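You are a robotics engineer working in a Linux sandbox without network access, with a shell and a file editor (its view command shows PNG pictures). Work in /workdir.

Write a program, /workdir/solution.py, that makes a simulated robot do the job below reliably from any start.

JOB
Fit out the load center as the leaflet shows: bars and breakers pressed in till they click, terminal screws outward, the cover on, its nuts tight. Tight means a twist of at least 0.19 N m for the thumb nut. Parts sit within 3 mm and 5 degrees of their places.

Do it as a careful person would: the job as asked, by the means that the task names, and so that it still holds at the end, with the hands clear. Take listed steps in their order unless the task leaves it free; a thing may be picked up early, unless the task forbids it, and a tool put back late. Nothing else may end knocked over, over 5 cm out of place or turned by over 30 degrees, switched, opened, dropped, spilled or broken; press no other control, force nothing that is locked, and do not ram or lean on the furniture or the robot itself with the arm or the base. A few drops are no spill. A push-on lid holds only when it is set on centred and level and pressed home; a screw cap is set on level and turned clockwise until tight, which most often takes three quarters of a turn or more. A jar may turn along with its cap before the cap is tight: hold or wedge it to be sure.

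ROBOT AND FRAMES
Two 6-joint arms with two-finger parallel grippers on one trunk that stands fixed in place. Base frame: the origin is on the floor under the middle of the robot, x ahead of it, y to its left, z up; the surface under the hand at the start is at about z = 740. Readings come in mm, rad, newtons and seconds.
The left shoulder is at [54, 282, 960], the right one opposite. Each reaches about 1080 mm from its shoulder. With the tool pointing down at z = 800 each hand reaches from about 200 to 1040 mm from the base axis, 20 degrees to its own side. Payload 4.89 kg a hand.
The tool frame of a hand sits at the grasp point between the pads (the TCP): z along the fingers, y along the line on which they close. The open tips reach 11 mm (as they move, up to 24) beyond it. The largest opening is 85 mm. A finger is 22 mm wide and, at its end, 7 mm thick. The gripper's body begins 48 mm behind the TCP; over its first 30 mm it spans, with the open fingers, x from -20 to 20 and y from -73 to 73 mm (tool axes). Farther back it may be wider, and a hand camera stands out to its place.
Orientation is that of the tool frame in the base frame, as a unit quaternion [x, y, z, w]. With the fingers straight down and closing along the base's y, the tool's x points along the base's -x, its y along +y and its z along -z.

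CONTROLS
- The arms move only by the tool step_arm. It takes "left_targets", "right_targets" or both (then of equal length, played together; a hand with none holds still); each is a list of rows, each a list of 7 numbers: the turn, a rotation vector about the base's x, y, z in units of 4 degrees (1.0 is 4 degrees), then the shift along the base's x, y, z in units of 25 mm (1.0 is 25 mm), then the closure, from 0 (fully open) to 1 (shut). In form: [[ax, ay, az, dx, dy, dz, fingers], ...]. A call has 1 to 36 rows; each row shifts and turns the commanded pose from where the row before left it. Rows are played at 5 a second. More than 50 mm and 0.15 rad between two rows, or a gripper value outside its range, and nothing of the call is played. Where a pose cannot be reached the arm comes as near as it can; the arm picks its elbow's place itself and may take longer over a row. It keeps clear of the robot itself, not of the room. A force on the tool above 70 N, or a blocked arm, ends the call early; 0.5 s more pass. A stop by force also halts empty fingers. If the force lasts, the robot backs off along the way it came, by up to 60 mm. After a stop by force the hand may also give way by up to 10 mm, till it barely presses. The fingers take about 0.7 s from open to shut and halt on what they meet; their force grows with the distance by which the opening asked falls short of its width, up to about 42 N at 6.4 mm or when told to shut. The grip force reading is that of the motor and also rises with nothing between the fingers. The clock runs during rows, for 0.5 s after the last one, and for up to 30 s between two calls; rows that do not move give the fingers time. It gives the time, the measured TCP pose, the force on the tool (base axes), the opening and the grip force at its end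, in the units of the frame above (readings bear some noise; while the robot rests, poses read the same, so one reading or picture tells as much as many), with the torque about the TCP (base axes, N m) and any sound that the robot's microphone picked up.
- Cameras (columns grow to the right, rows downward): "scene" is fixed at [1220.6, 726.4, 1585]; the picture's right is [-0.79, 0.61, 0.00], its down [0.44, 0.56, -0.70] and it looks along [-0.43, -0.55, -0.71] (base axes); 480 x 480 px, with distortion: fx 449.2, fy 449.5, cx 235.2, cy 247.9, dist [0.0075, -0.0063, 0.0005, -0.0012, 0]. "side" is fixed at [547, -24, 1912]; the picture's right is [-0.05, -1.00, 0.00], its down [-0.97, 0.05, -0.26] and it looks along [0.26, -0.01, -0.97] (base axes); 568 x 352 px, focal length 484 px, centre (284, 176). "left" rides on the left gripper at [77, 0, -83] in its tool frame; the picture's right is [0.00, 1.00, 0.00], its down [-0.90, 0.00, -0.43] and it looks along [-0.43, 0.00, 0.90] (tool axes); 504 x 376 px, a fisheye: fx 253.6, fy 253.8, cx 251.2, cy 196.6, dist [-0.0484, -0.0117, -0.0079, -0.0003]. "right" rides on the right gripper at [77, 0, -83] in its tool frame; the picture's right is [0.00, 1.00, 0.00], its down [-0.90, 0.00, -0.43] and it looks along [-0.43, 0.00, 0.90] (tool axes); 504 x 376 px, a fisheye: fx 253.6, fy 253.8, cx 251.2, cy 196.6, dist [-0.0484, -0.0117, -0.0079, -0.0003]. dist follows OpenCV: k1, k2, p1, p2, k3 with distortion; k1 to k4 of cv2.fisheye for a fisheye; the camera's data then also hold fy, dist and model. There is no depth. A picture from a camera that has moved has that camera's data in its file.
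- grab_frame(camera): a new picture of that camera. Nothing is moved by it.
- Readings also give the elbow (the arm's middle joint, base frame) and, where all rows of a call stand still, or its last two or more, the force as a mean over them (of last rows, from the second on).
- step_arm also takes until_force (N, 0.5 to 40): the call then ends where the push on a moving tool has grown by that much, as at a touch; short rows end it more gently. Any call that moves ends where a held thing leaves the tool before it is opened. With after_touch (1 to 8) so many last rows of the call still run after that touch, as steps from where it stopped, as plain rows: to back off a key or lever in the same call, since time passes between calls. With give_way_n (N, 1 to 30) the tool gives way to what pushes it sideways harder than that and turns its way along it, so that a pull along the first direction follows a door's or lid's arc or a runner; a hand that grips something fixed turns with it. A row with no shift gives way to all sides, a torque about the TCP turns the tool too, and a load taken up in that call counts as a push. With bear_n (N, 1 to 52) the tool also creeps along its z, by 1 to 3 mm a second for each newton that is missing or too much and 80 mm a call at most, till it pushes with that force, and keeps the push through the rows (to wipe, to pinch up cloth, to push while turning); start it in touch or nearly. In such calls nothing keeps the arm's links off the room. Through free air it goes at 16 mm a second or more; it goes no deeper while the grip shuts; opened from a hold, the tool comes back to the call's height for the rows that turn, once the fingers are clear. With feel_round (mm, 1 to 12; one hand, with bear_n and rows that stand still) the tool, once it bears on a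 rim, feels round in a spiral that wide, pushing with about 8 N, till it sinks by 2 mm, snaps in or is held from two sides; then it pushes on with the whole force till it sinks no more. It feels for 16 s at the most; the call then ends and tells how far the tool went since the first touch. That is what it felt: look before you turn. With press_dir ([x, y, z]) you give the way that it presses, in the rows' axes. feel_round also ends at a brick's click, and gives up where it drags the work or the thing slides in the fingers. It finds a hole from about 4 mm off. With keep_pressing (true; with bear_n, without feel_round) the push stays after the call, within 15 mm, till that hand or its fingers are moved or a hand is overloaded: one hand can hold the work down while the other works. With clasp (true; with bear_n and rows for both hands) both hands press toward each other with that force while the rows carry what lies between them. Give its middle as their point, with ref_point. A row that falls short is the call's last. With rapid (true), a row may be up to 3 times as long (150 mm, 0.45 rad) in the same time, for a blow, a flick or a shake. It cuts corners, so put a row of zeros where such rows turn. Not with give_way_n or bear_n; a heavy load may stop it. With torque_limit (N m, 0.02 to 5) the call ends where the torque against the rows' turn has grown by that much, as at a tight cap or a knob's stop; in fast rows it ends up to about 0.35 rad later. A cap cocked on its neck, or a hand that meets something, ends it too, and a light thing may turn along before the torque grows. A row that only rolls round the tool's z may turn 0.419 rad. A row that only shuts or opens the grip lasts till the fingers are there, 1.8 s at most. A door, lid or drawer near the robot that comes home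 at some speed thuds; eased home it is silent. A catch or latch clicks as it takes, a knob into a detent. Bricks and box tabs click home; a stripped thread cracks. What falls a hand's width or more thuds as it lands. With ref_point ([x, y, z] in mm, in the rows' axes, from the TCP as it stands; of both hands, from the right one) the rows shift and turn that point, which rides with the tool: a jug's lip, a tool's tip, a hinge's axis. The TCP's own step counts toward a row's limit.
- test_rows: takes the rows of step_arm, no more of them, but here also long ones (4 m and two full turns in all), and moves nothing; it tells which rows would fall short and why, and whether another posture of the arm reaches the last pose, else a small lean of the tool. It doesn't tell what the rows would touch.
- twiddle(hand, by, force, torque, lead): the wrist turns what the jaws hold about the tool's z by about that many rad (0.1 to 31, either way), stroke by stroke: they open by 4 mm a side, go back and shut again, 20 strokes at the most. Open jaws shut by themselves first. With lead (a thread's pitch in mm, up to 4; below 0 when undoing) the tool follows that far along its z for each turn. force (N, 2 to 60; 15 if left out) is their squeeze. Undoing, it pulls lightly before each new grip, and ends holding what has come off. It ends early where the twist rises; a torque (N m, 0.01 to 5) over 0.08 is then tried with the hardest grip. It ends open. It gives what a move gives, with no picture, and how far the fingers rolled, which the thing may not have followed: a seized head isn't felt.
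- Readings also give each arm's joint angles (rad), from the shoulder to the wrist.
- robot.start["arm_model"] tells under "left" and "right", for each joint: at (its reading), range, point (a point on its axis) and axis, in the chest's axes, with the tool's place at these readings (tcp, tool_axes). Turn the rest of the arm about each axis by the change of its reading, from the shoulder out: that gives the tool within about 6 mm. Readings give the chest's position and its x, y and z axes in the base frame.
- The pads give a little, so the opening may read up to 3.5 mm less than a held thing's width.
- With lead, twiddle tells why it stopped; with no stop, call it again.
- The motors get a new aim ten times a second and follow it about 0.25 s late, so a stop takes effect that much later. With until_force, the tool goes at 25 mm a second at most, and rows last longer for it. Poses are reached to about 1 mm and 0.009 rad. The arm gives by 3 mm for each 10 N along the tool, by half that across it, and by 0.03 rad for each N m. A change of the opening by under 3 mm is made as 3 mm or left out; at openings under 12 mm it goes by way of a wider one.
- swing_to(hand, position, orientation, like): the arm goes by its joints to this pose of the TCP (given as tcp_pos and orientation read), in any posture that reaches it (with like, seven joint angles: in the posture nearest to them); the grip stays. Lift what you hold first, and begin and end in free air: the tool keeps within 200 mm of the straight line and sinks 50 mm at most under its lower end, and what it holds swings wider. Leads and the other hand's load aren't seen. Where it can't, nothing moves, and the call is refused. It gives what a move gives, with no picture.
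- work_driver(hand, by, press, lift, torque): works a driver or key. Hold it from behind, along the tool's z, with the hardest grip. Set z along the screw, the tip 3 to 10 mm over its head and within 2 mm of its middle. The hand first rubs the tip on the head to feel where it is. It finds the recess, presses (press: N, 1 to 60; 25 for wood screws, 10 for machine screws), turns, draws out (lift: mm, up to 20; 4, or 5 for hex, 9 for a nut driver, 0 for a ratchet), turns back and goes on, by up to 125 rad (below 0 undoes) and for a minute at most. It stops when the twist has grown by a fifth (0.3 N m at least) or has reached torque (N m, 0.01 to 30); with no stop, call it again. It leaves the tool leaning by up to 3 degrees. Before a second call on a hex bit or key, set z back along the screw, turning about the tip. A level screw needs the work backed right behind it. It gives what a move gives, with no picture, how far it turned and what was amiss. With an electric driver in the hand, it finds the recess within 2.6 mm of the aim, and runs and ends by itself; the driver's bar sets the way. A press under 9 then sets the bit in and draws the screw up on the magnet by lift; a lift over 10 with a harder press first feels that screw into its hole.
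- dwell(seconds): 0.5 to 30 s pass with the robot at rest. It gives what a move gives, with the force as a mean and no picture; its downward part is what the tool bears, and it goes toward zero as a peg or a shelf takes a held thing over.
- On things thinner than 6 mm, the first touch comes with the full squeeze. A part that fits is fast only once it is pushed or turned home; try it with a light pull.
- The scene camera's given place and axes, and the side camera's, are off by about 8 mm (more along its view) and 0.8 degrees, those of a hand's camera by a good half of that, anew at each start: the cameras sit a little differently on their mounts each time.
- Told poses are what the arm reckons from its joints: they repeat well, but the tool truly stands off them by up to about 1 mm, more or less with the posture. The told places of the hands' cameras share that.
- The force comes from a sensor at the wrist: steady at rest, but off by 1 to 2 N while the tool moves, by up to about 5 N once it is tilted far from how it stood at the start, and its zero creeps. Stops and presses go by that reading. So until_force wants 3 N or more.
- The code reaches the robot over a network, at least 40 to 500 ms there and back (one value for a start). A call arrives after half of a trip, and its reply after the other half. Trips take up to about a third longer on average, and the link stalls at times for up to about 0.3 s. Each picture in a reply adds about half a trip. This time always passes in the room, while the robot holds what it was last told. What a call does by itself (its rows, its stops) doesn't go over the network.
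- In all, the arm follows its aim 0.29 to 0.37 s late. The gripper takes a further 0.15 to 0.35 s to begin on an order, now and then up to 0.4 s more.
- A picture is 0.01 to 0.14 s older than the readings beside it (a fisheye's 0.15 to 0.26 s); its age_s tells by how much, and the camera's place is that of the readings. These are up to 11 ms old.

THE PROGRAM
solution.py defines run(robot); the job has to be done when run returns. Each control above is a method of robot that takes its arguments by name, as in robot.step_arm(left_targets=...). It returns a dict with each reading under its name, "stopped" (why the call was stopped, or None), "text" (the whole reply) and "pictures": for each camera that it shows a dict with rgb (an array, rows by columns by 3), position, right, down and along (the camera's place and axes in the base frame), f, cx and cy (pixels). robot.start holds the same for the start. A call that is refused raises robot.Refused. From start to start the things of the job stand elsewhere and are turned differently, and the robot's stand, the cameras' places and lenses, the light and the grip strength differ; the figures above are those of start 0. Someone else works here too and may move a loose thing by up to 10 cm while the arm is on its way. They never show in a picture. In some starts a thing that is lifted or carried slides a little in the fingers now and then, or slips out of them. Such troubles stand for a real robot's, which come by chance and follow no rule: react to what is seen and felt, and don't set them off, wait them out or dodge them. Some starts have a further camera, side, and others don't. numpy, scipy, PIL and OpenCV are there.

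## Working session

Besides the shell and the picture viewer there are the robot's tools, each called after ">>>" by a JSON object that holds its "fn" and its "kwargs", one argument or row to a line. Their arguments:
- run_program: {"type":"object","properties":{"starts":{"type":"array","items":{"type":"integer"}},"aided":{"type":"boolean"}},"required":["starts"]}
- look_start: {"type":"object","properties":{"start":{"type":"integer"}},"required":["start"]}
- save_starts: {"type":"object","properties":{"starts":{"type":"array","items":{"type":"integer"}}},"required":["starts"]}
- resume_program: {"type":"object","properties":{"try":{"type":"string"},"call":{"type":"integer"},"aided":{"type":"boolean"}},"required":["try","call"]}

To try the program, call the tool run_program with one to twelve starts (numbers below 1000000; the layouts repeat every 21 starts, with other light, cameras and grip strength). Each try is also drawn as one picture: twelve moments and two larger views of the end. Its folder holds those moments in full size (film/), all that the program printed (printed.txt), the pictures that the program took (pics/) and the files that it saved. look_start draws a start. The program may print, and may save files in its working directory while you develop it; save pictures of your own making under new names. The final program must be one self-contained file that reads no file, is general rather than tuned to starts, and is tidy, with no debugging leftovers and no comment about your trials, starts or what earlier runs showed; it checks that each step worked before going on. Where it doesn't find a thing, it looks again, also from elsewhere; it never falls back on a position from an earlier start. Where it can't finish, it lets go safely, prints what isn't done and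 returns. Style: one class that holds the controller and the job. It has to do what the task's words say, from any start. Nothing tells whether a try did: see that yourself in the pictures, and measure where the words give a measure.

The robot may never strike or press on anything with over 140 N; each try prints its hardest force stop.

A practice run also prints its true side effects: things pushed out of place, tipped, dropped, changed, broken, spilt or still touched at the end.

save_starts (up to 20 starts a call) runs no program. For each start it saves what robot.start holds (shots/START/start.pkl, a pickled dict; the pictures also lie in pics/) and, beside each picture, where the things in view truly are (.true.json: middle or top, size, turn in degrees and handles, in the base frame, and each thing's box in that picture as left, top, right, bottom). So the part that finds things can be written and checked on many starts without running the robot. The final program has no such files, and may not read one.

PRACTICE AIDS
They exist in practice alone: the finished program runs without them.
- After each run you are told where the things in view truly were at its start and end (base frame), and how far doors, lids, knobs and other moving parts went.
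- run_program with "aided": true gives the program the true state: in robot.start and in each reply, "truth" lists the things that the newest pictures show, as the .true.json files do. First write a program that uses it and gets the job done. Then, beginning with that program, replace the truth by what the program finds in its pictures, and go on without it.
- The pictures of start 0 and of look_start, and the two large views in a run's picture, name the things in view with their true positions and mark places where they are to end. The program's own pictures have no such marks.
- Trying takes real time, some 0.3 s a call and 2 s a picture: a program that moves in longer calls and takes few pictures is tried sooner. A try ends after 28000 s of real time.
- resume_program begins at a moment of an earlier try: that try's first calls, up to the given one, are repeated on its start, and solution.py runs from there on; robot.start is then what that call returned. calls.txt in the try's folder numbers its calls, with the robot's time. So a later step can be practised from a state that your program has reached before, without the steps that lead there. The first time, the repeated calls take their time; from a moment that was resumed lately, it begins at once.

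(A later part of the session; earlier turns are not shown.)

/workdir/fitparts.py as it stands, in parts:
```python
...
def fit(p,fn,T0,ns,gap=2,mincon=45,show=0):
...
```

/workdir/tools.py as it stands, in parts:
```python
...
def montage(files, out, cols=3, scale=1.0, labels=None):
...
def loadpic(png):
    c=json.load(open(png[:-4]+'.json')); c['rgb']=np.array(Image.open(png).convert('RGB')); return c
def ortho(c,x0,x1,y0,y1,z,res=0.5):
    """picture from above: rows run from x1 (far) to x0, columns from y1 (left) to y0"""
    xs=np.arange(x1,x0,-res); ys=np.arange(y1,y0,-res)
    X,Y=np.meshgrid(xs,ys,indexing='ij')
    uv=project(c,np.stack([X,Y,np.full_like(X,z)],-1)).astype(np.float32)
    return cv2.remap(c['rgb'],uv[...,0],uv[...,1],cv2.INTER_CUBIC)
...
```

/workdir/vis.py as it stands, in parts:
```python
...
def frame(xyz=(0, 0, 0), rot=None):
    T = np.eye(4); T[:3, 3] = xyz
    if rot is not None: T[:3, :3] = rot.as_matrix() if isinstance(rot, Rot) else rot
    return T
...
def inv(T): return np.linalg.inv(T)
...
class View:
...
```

```bash
cd /workdir && python3 -c "
import pickle,numpy as np
np.set_printoptions(precision=2,suppress=True,linewidth=160)
x,p,free=pickle.load(open('tmp/fit.pkl','rb'))
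print(x[:22]);print(', '.join('%s=%.2f'%(k,p[k]+(x[22+free.index(k)] if k in free else 0)) for k in p))
"; python3 fitparts.py; cat ex1.py; ls shots/0 shots/0/pics; cat shots/0/pics/000_side.true.json | head -c 2500
```

```text
[ 8.97 -0.75  0.    0.04  3.86  4.3   6.3   0.25  0.33 -0.   -5.4  -5.31  9.62 -0.45 -0.15  0.37 -1.22  1.71  0.19  0.35 -0.19 -0.38]
bx=115.03, by=170.03, bz=61.17, wall=2.00, fz=3.00, px=85.44, py=82.72, pz=13.44, sx0=3.00, sx1=24.44, sy=78.49, sz=13.72, rx0=80.23, rx1=85.44, rz=19.36, ry=83.17, dz=17.87, dx=2.50, dy=79.85, wy=-106.05, gy=-142.41, hx=54.76, hw=11.10, hz=34.45, hc=0.04, post=33.34, my=122.18, mc=0.25, mx=43.60, mw=31.48, mz=17.41, mf=12.78, pitch=26.22, stx0=7.37, stx1=24.89, stz=24.78, stw=1.00, mst=-27.91, py0=0.05
[ 728.17 -360.2 ] -28.3 0.3 l=37.20, w=12.28, h=44.64, f0=-22.06, f1=21.69, fw=12.44, fh=56.65, t0=1.68, t1=7.88, tw=4.96, th=65.39
[ 679.69 -181.53] -26.21 0.25 l=37.70, w=11.98, h=45.53, f0=-22.20, f1=21.90, fw=12.71, fh=57.10, t0=1.57, t1=8.48, tw=4.68, th=65.24
[ 630.45 -302.29] -1.28 0.32 l=37.71, w=12.17, h=45.14, f0=-22.09, f1=21.89, fw=12.51, fh=57.24, t0=1.47, t1=8.67, tw=4.92, th=65.22
[ 969.63 -305.27] -14.49 0.31 l=37.71, w=12.41, h=44.99, f0=-21.95, f1=22.09, fw=12.49, fh=57.09, t0=1.90, t1=8.85, tw=5.01, th=64.78
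[920.35 420.48] 115.36 0.49 l=49.59, w=6.18, f=6.54, h=18.89
[949.66 227.45] 110.52 0.33 l=50.32, w=5.94, f=9.25, h=18.94
[748.77 410.65] -5.04 0.2 x=114.95, y=169.98, t=2.68, w0=17.45, w1=64.78, wy=79.81, mx=24.12, my0=94.95, my1=149.00, hy=50.44, hw=5.55, h0=26.88, h1=35.49, l0=-154.87, l1=-95.56, lx=34.71
def run(robot):
    b = Base(robot)
    b.go('right', [600, -400, 950], down(), show=False)
    h = 'left'
    b.go(h, [920.3, 420.4, 850], down(115.4), grip=1 - 30 / 85, show=False)
    b.go(h, [920.3, 420.4, 773], down(115.4), step=15, show=False)
    b.go(h, b.pos[h], grip=1, show=False)
    b.go(h, [920.3, 420.4, 880], show=False)
    b.go(h, [600, 0, 880], down(0), show=False)
    b.go(h, [600, 0, 780], show=False); b.go(h, [600, 0, 768], step=2, until_force=3)
    b.go(h, b.pos[h], grip=1 - 30 / 85, show=False); b.go(h, [600, 0, 900], show=False); b.go(h, [600, 400, 950], grip=0, show=False)
    h = 'right'
    b.go(h, [600, 0, 900], down(0), grip=1 - 30 / 85, show=False); b.go(h, [600, 0, 773], step=15, show=False)
    b.go(h, b.pos[h], grip=1, show=False); b.go(h, [600, 0, 880], show=False); b.go(h, [820, -142.1, 880], show=False); b.go(h, [820, -142.1, 815]); b.look(h)
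    b.go(h, [820, -142.1, 795], step=2, until_force=4)
    for i in range(10):
        r = b.go(h, b.pos[h] - [0, 0, 2.5])
        if 'heard' in r['text']: break
    b.go(h, np.array(r[h + '_tcp_pos'])); b.go(h, b.pos[h], grip=1 - 20 / 85, show=False); b.go(h, [820, -142.1, 880], show=False); b.look(h)
    b.go(h, [600, -400, 950], down(), show=False)
    print('cover'); h = 'left'
    b.go(h, [748.8, 410.6, 850], down(-95), grip=1 - 30 / 85, show=False)
    b.go(h, [748.8, 410.6, 778], step=15); b.go(h, b.pos[h], grip=1)
    b.go(h, [748.8, 410.6, 790], step=6); b.go(h, [748.8, 410.6, 880], step=20); b.look(h)
    b.go(h, [820, 0.25, 880], down(-90), step=25); b.go(h, [820, 0.25, 862]); b.look(h)
    b.go(h, [820, 0.25, 835], step=2, until_force=4); b.look(h)
    b.go(h, b.pos[h], grip=1 - 30 / 85); b.go(h, [820, 0, 900], show=False); b.look(h)
    print('nut')
    b.go(h, [900, 200, 900], down(0, 25), grip=1 - 42 / 85, show=False)
    R = down(0, 25); z = R.apply([0, 0, 1]); p = np.array([1004, 136, 749.]) - 19 * z
    b.go(h, p + [0, 0, 100], R); b.go(h, p + [0, 0, 15]); b.look(h); b.go(h, p, step=5); b.go(h, p, grip=1); b.look(h)
    b.go(h, p + [0, 0, 100]); b.go(h, [900, 200, 900], show=False)
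    p = np.array([620, 120, 749.]) - 19 * z
    b.go(h, p + [0, 0, 130], show=False); b.go(h, p + [0, 0, 8], show=False); b.go(h, p - [0, 0, 5], step=2, until_force=3); b.go(h, b.pos[h], grip=1 - 42 / 85)
    b.go(h, [620, 120, 820], down(0), show=False); b.look(h)
    b.go(h, [620, 120, 766.5], down(0)); b.go(h, b.pos[h], grip=1); b.go(h, [620, 120, 870], show=False); b.look(h)
    b.go(h, [723, 152.2, 870], show=False); b.go(h, [723, 152.2, 850]); b.look(h)
    b.go(h, [723, 152.2, 826], step=2, until_force=4); b.look(h)
    for i in range(4):
        r = robot.twiddle(hand=h, by=31, force=15, torque=0.28, lead=1.0); b.show(h, r); b.look(h)
shots/0:
pics
start.pkl

shots/0/pics:
000_left.json
000_left.png
000_left.true.json
000_right.json
000_right.png
000_right.true.json
000_scene.json
000_scene.png
000_scene.true.json
000_side.json
000_side.png
000_side.true.json
{"time_s": 0.0, "things": [{"name": "panel cover", "centre": [749.0, 410.0, 759.0], "size": [340.0, 230.0, 38.0], "yaw": -95.0, "tilt": 0, "foot_top_z": [740.0, 778.0], "box": [34, 175, 172, 274]}, {"name": "double breaker", "centre": [959.0, -221.0, 773.0], "size": [51.0, 76.0, 66.0], "yaw": -74.0, "tilt": 0, "foot_top_z": [740.0, 806.0], "box": [335, 105, 367, 145]}, {"name": "branch breaker", "centre": [837.0, -295.0, 773.0], "size": [25.0, 76.0, 66.0], "yaw": -81.0, "tilt": 0, "foot_top_z": [740.0, 806.0], "box": [374, 152, 396, 188]}, {"name": "branch breaker", "centre": [642.0, -258.0, 773.0], "size": [25.0, 76.0, 66.0], "yaw": -87.0, "tilt": 0, "foot_top_z": [740.0, 806.0], "box": [369, 234, 388, 269]}, {"name": "branch breaker", "centre": [842.0, -422.0, 773.0], "size": [25.0, 76.0, 66.0], "yaw": -73.0, "tilt": 0, "foot_top_z": [740.0, 806.0], "box": [423, 148, 450, 184]}, {"name": "branch breaker",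 "centre": [679.0, -182.0, 773.0], "size": [25.0, 76.0, 66.0], "yaw": -116.0, "tilt": 0, "foot_top_z": [740.0, 806.0], "box": [333, 219, 357, 255]}, {"name": "branch breaker", "centre": [728.0, -360.0, 773.0], "size": [25.0, 76.0, 66.0], "yaw": -118.0, "tilt": 0, "foot_top_z": [740.0, 806.0], "box": [404, 195, 430, 231]}, {"name": "branch breaker", "centre": [825.0, -223.0, 773.0], "size": [25.0, 76.0, 66.0], "yaw": -97.0, "tilt": 0, "foot_top_z": [740.0, 806.0], "box": [350, 159, 364, 194]}, {"name": "double breaker", "centre": [949.0, -399.0, 773.0], "size": [51.0, 76.0, 66.0], "yaw": -92.0, "tilt": 0, "foot_top_z": [740.0, 806.0], "box": [408, 108, 437, 143]}, {"name": "branch breaker", "centre": [630.0, -303.0, 773.0], "size": [25.0, 76.0, 66.0], "yaw": -91.0, "tilt": 0, "foot_top_z": [740.0, 806.0], "box": [389, 238, 407, 272]}, {"name": "branch breaker", "centre": [855.0, -356.0, 773.0], "size": [25.0, 76.0, 66.0], "yaw": -81.0, "tilt": 0, "foot_top_z": [740.0, 806.0], "box": [398, 144, 420, 180]}, {"name": "main breaker", "centre": [970.0, -306.0, 773.0], "size": [51.0, 76.0, 66.0], "yaw": -105.0, "tilt": 0, "foot_top_z": [740.0, 806.0], "box": [370, 100, 398, 138]}, {"name": "neutral bar", "centre": [949.0, 227.0, 750.0], "size": [12.0, 100.0, 21.0], "yaw": 21.0, "tilt": 0, "foot_top_z": [740.0, 761.0], "box": [153, 129, 193, 150]}, {"name": "ground bar", "centre": [920.0, 419.0, 750.0], "size": [12.0, 100.0, 21.0], "yaw": 25.0, "tilt": 0, "foot_top_z": [740.0, 761.0], "box": [74, 142, 116, 167]}, {"name": "thumb nut", "centre": [1004.0, 136.0, 7
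```

View /workdir/start0/pics/000_side.png

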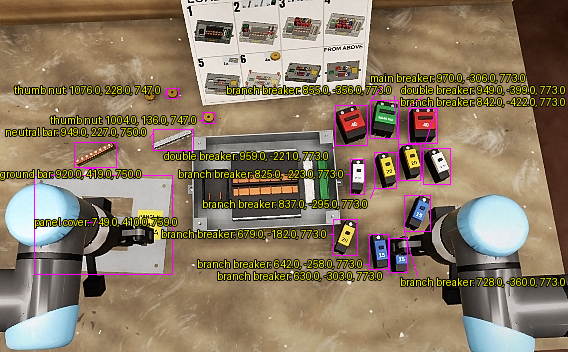

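View /workdir/start0/pics/000_scene.png

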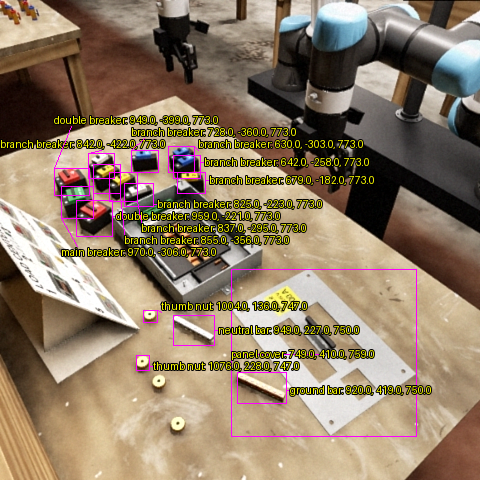

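```bash
cd /workdir && cat > tmp/o1.py <<'E'
import sys; sys.path.insert(0,'/workdir')
from tools import *
ims=[]
for s in range(20):
    c=loadpic('shots/%d/pics/000_side.png'%s)
    im=ortho(c,480,1180,-560,640,760,res=2.5).copy()
    for x in (700,820,940): im[int((1180-x)/2.5),::4]=(0,255,255)
    im[::4,int(640/2.5)]=(0,255,255)
    ims.append(im[...,::-1].copy())
montage(ims,'tmp/m1.png',4,labels=list(range(20)))
E
python3 tmp/o1.py; tail -5 runs/007_start0/calls.txt; ls runs/007_start0
```

```text
72 238.7 s grab_frame
73 274.4 s twiddle
74 274.6 s grab_frame
75 287.6 s twiddle
76 287.8 s grab_frame
calls.txt
film
film.png
pics
printed.txt
solution.py
```

View /workdir/tmp/m1.png

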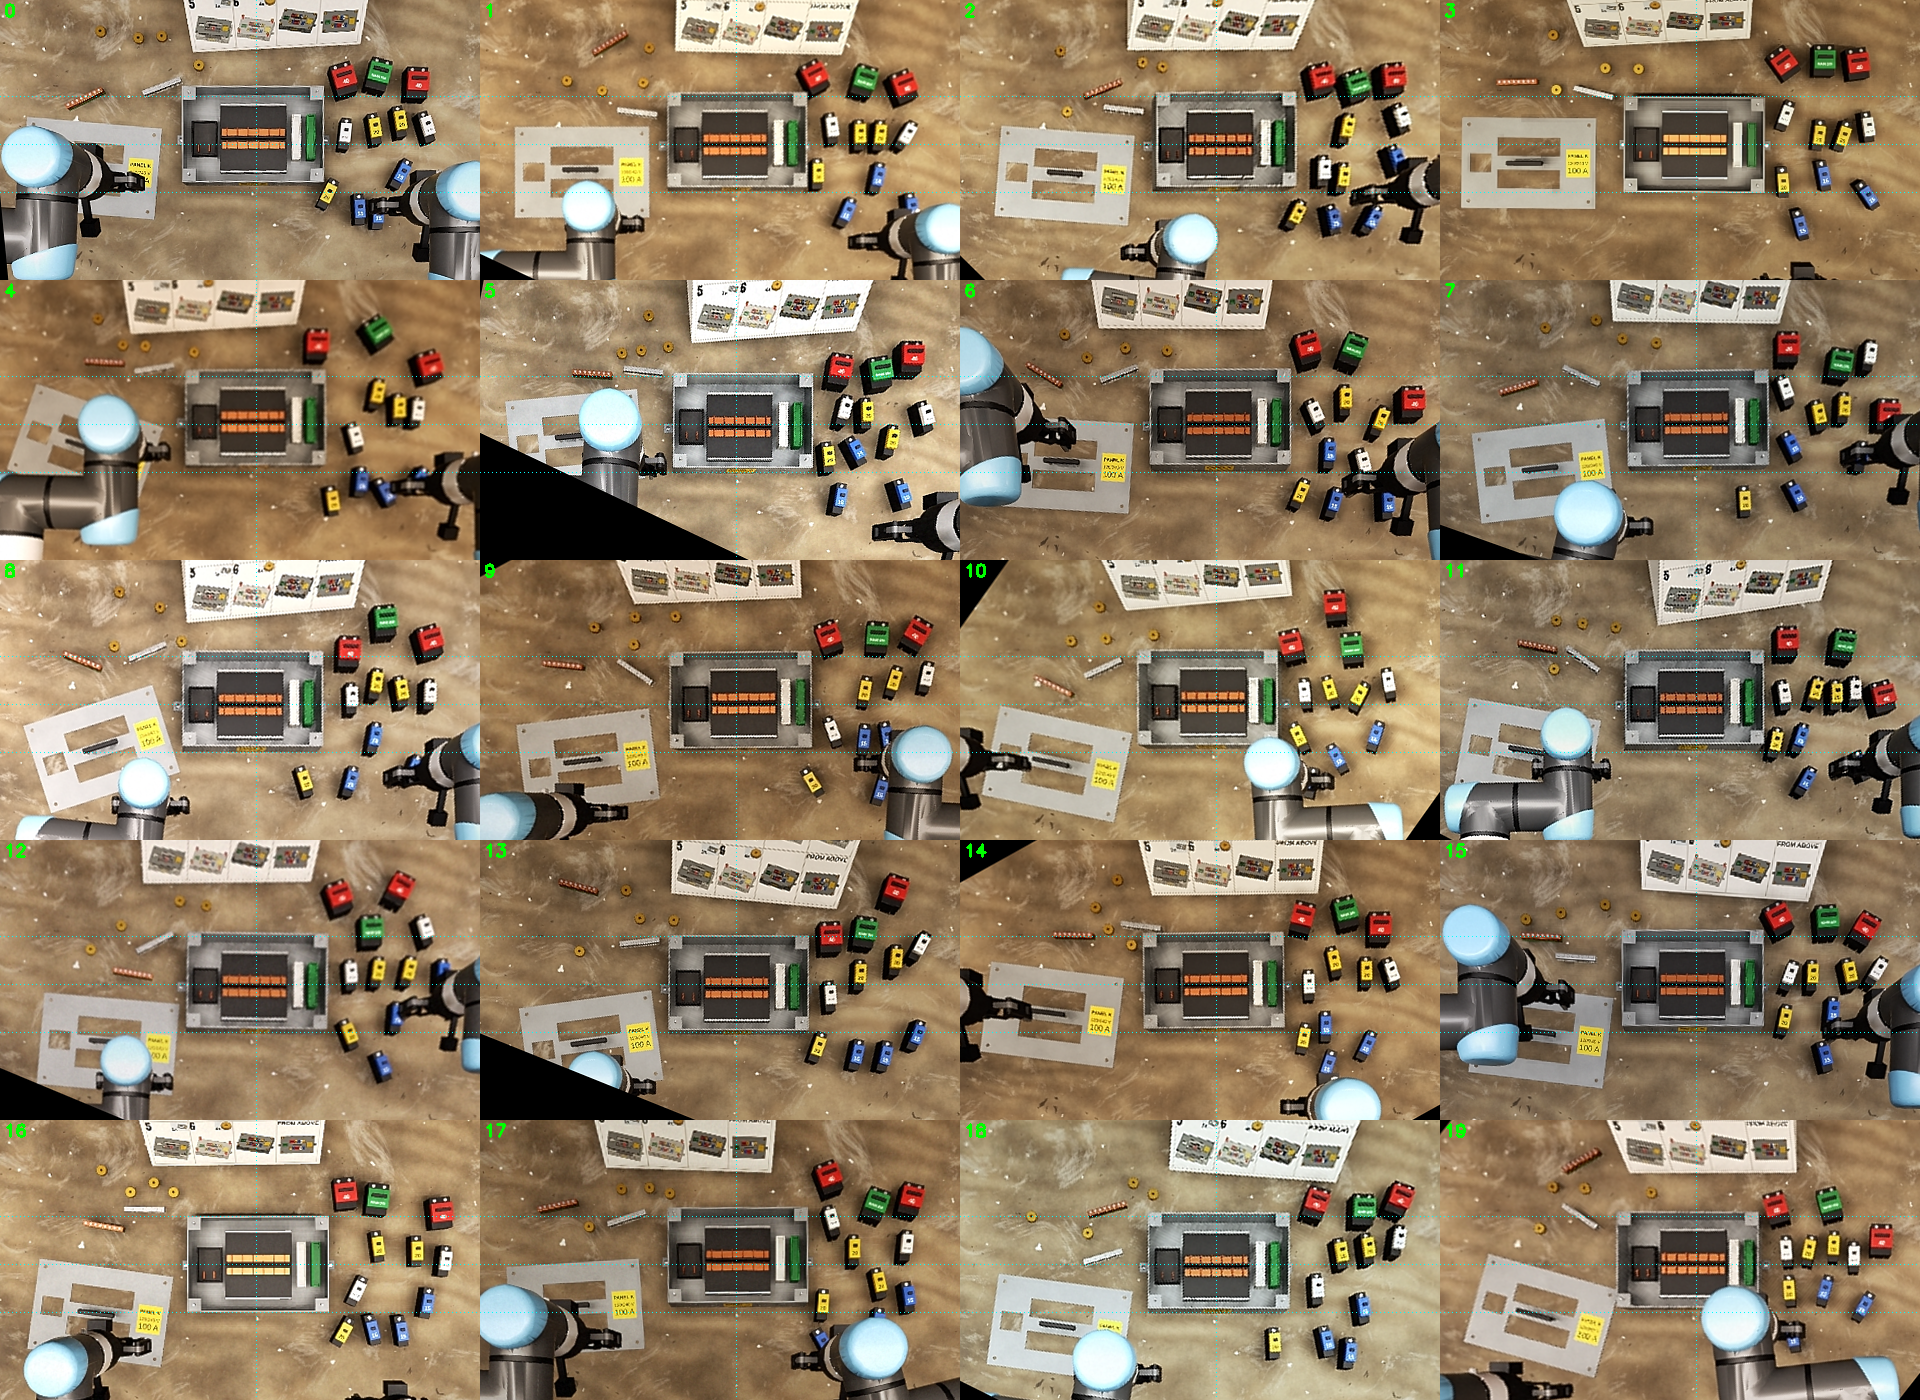

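```bash
cd /workdir && cat > tmp/o2.py <<'E'
import sys; sys.path.insert(0,'/workdir')
from tools import *
from vis import *
np.set_printoptions(precision=1,suppress=True,linewidth=200)
for s in range(20):
    st=pickle.load(open('shots/%d/start.pkl'%s,'rb'))
    o=[]
    for h in ('left','right'):
        v=View(st['pictures'][h]); T=frame(st[h+'_tcp_pos'],Rot.from_quat(st[h+'_orientation']))
        M=inv(T)@v.told; o+=[M[:3,3],Rot.from_matrix(M[:3,:3]).as_euler('zyx',degrees=True)]
    t=json.load(open('shots/%d/pics/000_side.true.json'%s))['things']
    print(s,*o,v.f,v.c,v.rgb.shape[:2],st['chest position'],set(x['foot_top_z'][0] for x in t),st['left_tcp_pos'][2],st['right_tcp_pos'][2])
print([j['range'] for j in st['arm_model']['left']['joints']] if 'joints' in st['arm_model']['left'] else st['arm_model']['left'])
print(list(st))
E
python3 tmp/o2.py
```

```text
0 [ 76.7  -0.4 -81.9] [ 90.  -25.5   0. ] [ 77.1   1.  -82.6] [ 89.9 -25.5  -0. ] [253.6 253.8] [251.2 196.6] (376, 504) [-0.2, -0.1, 960.0] {740.0} 1050.4 1040.9
1 [ 77.7   0.2 -81.7] [ 89.8 -25.6  -0. ] [ 75.7  -0.9 -82.5] [ 89.9 -25.5  -0. ] [253.6 253.8] [251.2 196.6] (376, 504) [0.1, -0.0, 960.1] {740.0} 1087.1 1070.1
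2 [ 77.1   0.3 -82.1] [ 89.9 -25.4  -0. ] [ 76.5  -1.1 -82.8] [ 90.  -25.4   0. ] [253.6 253.8] [251.2 196.6] (376, 504) [-0.1, -0.0, 959.8] {740.0} 1060.7 1078.0
3 [ 78.1   0.1 -81.9] [ 90.1 -25.4  -0. ] [ 76.7  -0.9 -82.5] [ 90.  -25.5  -0.1] [253.6 253.8] [251.2 196.6] (376, 504) [0.1, -0.1, 960.1] {740.0} 1077.2 1091.2
4 [ 76.1   0.  -81.5] [ 90.1 -25.5   0. ] [ 78.1   0.8 -82.5] [ 90.1 -25.5   0. ] [253.6 253.8] [251.2 196.6] (376, 504) [-0.0, -0.1, 960.0] {740.0} 1059.3 1038.0
5 [ 76.9   0.8 -82. ] [ 90.1 -25.5   0. ] [ 77.3  -0.8 -82.2] [ 90.1 -25.5   0. ] [253.6 253.8] [251.2 196.6] (376, 504) [0.1, -0.1, 960.2] {740.0} 1057.0 1105.3
6 [ 76.4  -0.1 -81.9] [ 89.9 -25.4  -0. ] [ 77.2   0.9 -82.6] [ 89.9 -25.3  -0.1] [253.6 253.8] [251.2 196.6] (376, 504) [-0.1, 0.0, 960.0] {740.0} 1076.8 1066.6
7 [ 76.9  -0.6 -81.7] [ 90.  -25.4   0. ] [ 76.2   1.  -82.2] [ 90.1 -25.4   0. ] [253.6 253.8] [251.2 196.6] (376, 504) [0.2, -0.1, 960.1] {740.0} 1105.7 1029.0
8 [ 77.   -0.5 -82.1] [ 89.9 -25.5  -0. ] [ 76.3   0.8 -82.4] [ 89.9 -25.5  -0.1] [253.6 253.8] [251.2 196.6] (376, 504) [0.2, -0.0, 960.2] {740.0} 1066.4 1105.3
9 [ 76.9  -0.3 -81.9] [ 90.1 -25.5   0.1] [ 76.4   0.7 -82.7] [ 90.1 -25.5   0.1] [253.6 253.8] [251.2 196.6] (376, 504) [-0.1, -0.1, 960.0] {740.0} 1024.6 1018.0
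10 [ 77.   -0.5 -82.2] [ 90.1 -25.5   0.1] [ 76.    0.8 -82.6] [ 90.  -25.6   0.1] [253.6 253.8] [251.2 196.6] (376, 504) [0.2, 0.0, 960.1] {740.0} 1032.3 1099.3
11 [ 76.7   0.4 -81.9] [ 90.  -25.5  -0. ] [ 78.    0.  -82.5] [ 90.  -25.5  -0.1] [253.6 253.8] [251.2 196.6] (376, 504) [-0.1, 0.1, 960.0] {740.0} 1102.6 1066.5
12 [ 76.2  -0.1 -81.6] [ 89.9 -25.5  -0. ] [ 78.    0.8 -82.2] [ 90.  -25.4  -0. ] [253.6 253.8] [251.2 196.6] (376, 504) [0.0, 0.0, 959.9] {740.0} 1057.8 1013.4
13 [ 76.8  -0.1 -81.9] [ 90.  -25.5   0. ] [ 76.6   0.9 -82.9] [ 89.9 -25.5  -0. ] [253.6 253.8] [251.2 196.6] (376, 504) [-0.0, 0.1, 960.1] {740.0} 1009.7 1034.9
14 [ 76.7   0.5 -82. ] [ 90.  -25.5  -0.1] [ 77.4  -1.  -82.5] [ 89.9 -25.5  -0.1] [253.6 253.8] [251.2 196.6] (376, 504) [-0.0, 0.0, 960.0] {740.0} 1051.3 1073.1
15 [ 76.6   0.6 -81.8] [ 90.1 -25.4   0.1] [ 78.2   0.3 -82.3] [ 90.1 -25.5   0.1] [253.6 253.8] [251.2 196.6] (376, 504) [-0.0, -0.0, 960.1] {740.0} 1024.3 1014.0
16 [ 77.1   0.2 -82.1] [ 90.1 -25.6   0.1] [ 76.1  -0.7 -82.2] [ 90.  -25.5   0. ] [253.6 253.8] [251.2 196.6] (376, 504) [0.0, -0.2, 960.0] {740.0} 1023.6 1048.0
17 [ 77.4   0.8 -81.4] [ 90.1 -25.5   0.1] [ 76.4  -1.2 -82.3] [ 90.1 -25.4   0.1] [253.6 253.8] [251.2 196.6] (376, 504) [-0.3, 0.1, 959.9] {740.0} 1103.5 1085.4
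18 [ 77.2   0.6 -81.8] [ 90.1 -25.5   0.1] [ 74.8  -1.  -78.6] [ 90.  -25.5  -0. ] [253.6 253.8] [251.2 196.6] (376, 504) [0.2, 0.1, 959.9] {740.0} 1110.2 1010.9
19 [ 76.9   0.5 -81.7] [ 89.9 -25.5   0. ] [ 76.2  -0.6 -82.4] [ 89.9 -25.5  -0.1] [253.6 253.8] [251.2 196.6] (376, 504) [-0.0, -0.0, 960.0] {740.0} 1031.3 1086.4
{'at': [0.16842, 0.03613, 0.0, 1.82369, 1.86035, 1.5701, 0.16982], 'range': [[-2.96706, 2.96706], [-1.65806, 1.95477], [0.0, 0.0], [0.03491, 2.86234], [-1.15192, 4.76475], [-2.96706, 2.96706], [-3.05433, 3.05433]], 'point': [[60.0, 420.0, 0.0], [36.9, 284.0, 0.0], [36.9, 284.0, 0.0], [73.9, 410.5, 424.7], [444.4, 347.5, 313.0], [423.1, 222.3, 313.0], [521.7, 205.5, 213.1]], 'axis': [[0.0, 0.0, -1.0], [0.1676, 0.9859, 0.0], [0.0, 0.0, 0.0], [0.1676, 0.9859, 0.0], [-0.1676, -0.9859, 0.0], [0.9859, -0.1676, 0.0005], [-0.0004, 0.0008, 1.0]], 'slides': [False, False, False, False, False, False, False], 'tcp': [521.8, 205.4, 71.0], 'tool_axes': [[-1.0, -0.0014, -0.0004], [-0.0014, 1.0, -0.0008], [0.0004, -0.0008, -1.0]]}
['stopped', 'text', 'time_s', 'left_tcp_pos', 'left_orientation', 'left_contact_force', 'left_moment', 'left_opening', 'left_grip_force', 'left_joint angles', 'left_elbow', 'right_tcp_pos', 'right_orientation', 'right_contact_force', 'right_moment', 'right_opening', 'right_grip_force', 'right_joint angles', 'right_elbow', 'chest position', 'chest axes', 'pictures', 'arm_model']
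```

```bash
cd /workdir
cat > tmp/collect.py <<'E'
import numpy as np, pickle
from scipy.spatial.transform import Rotation as Rot
DOWN = Rot.from_quat([0, 1, 0, 0])
def pose(xyz, yaw=0., tilt=0., towards=0.):
    T = np.eye(4); T[:3, 3] = xyz; a = np.radians(towards)
    T[:3, :3] = (Rot.from_rotvec(np.radians(tilt) * np.array([np.sin(a), -np.cos(a), 0])) * Rot.from_euler('z', yaw, degrees=True) * DOWN).as_matrix(); return T
def split(T):
    z = T[:3, 2]; tilt = np.degrees(np.arccos(np.clip(-z[2], -1, 1))); tw = np.arctan2(z[1], z[0])
    R = pose((0, 0, 0), 0, tilt, np.degrees(tw))[:3, :3].T @ T[:3, :3]
    return np.r_[T[:3, 3], -np.degrees(np.arctan2(R[1, 0], R[0, 0])), tilt * np.cos(tw), tilt * np.sin(tw)]
def join(q): return pose(q[:3], q[3], np.hypot(q[4], q[5]), np.degrees(np.arctan2(q[5], q[4])))
class C:
    def __init__(s, robot):
        s.robot = robot; s.last = robot.start; s.aim = {h: s.meas(h) for h in ('left', 'right')}; s.w = dict(left=85, right=85); s.V = []
    def meas(s, h):
        T = np.eye(4); T[:3, 3] = s.last[h + '_tcp_pos']; T[:3, :3] = Rot.from_quat(s.last[h + '_orientation']).as_matrix(); return T
    def go(s, h, T, w=None):
        if w is not None: s.w[h] = w
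        a, b = split(s.aim[h]), split(T); n = int(max(np.linalg.norm((b - a)[:3]) / 40, np.linalg.norm((b - a)[3:]) / 7)) + 1
        rows = []; P = s.aim[h]
        for t in list(np.arange(1, n + 1) / n) + [1]:
            Q = join(a + (b - a) * t)
            rows.append([*(np.degrees(Rot.from_matrix(Q[:3, :3] @ P[:3, :3].T).as_rotvec()) / 4), *((Q - P)[:3, 3] / 25), 1 - s.w[h] / 85]); P = Q
        for i in range(0, len(rows), 36):
            s.last = s.robot.step_arm(**{h + '_targets': np.array(rows[i:i + 36]).tolist()})
            if s.last['stopped'] or 'reach' in s.last['text']: print(h, b.round(), s.last['stopped'], s.last['text'][-200:])
        s.aim[h] = T
        if np.linalg.norm((s.meas(h) - T)[:3, 3]) > 1.5: print('err', h, b.round(), (s.meas(h) - T)[:3, 3].round(1)); s.aim[h] = s.meas(h)
    def look(s, h, tag):
        p = s.robot.grab_frame(camera=h)['pictures'][h]
        s.V.append(dict(tag=tag, hand=h, pic=p, tcp=s.meas(h), w=s.last[h + '_opening']))
def run(robot):
    c = C(robot)
    for h, g in (('left', 1), ('right', -1)):
        c.go(h, pose(c.aim[h][:3, 3] * [1, 1, 0] + [0, 0, 1000]))
    for h, g in (('left', 1), ('right', -1)): c.go(h, pose((560, 420 * g, 1000)))
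    for h, g in (('left', 1), ('right', -1)):
        c.go(h, pose((650, 330 * g, 1010))); c.look(h, 'over')
        c.go(h, pose((830, 450 * g, 990))); c.look(h, 'over')
        c.go(h, pose((1020, 350 * g, 960), 0, 25)); c.look(h, 'over')
        c.go(h, pose((830, 230 * g, 990))); c.look(h, 'over')
        if g < 0: c.go(h, pose((1030, -60, 900), 0, 45, 0)); c.look(h, 'leaflet')
        c.go(h, pose((760, 0, 990))); c.look(h, 'high')
        for y in (-120, -60, 0, 60, 120): c.go(h, pose((810, 0, 900), y)); c.look(h, 'box')
        c.go(h, pose((470, 0, 880))); c.look(h, 'fingers')
        c.go(h, pose((470, 0, 880)), 43); c.go(h, pose((470, 0, 880)), 43); c.look(h, 'fingers')
        c.go(h, pose((560, 420 * g, 1000)), 85)
    pickle.dump(c.V, open('views.pkl', 'wb')); print('t', c.last['time_s'])
E
cp tmp/collect.py solution.py
```

```text
(no output)
```

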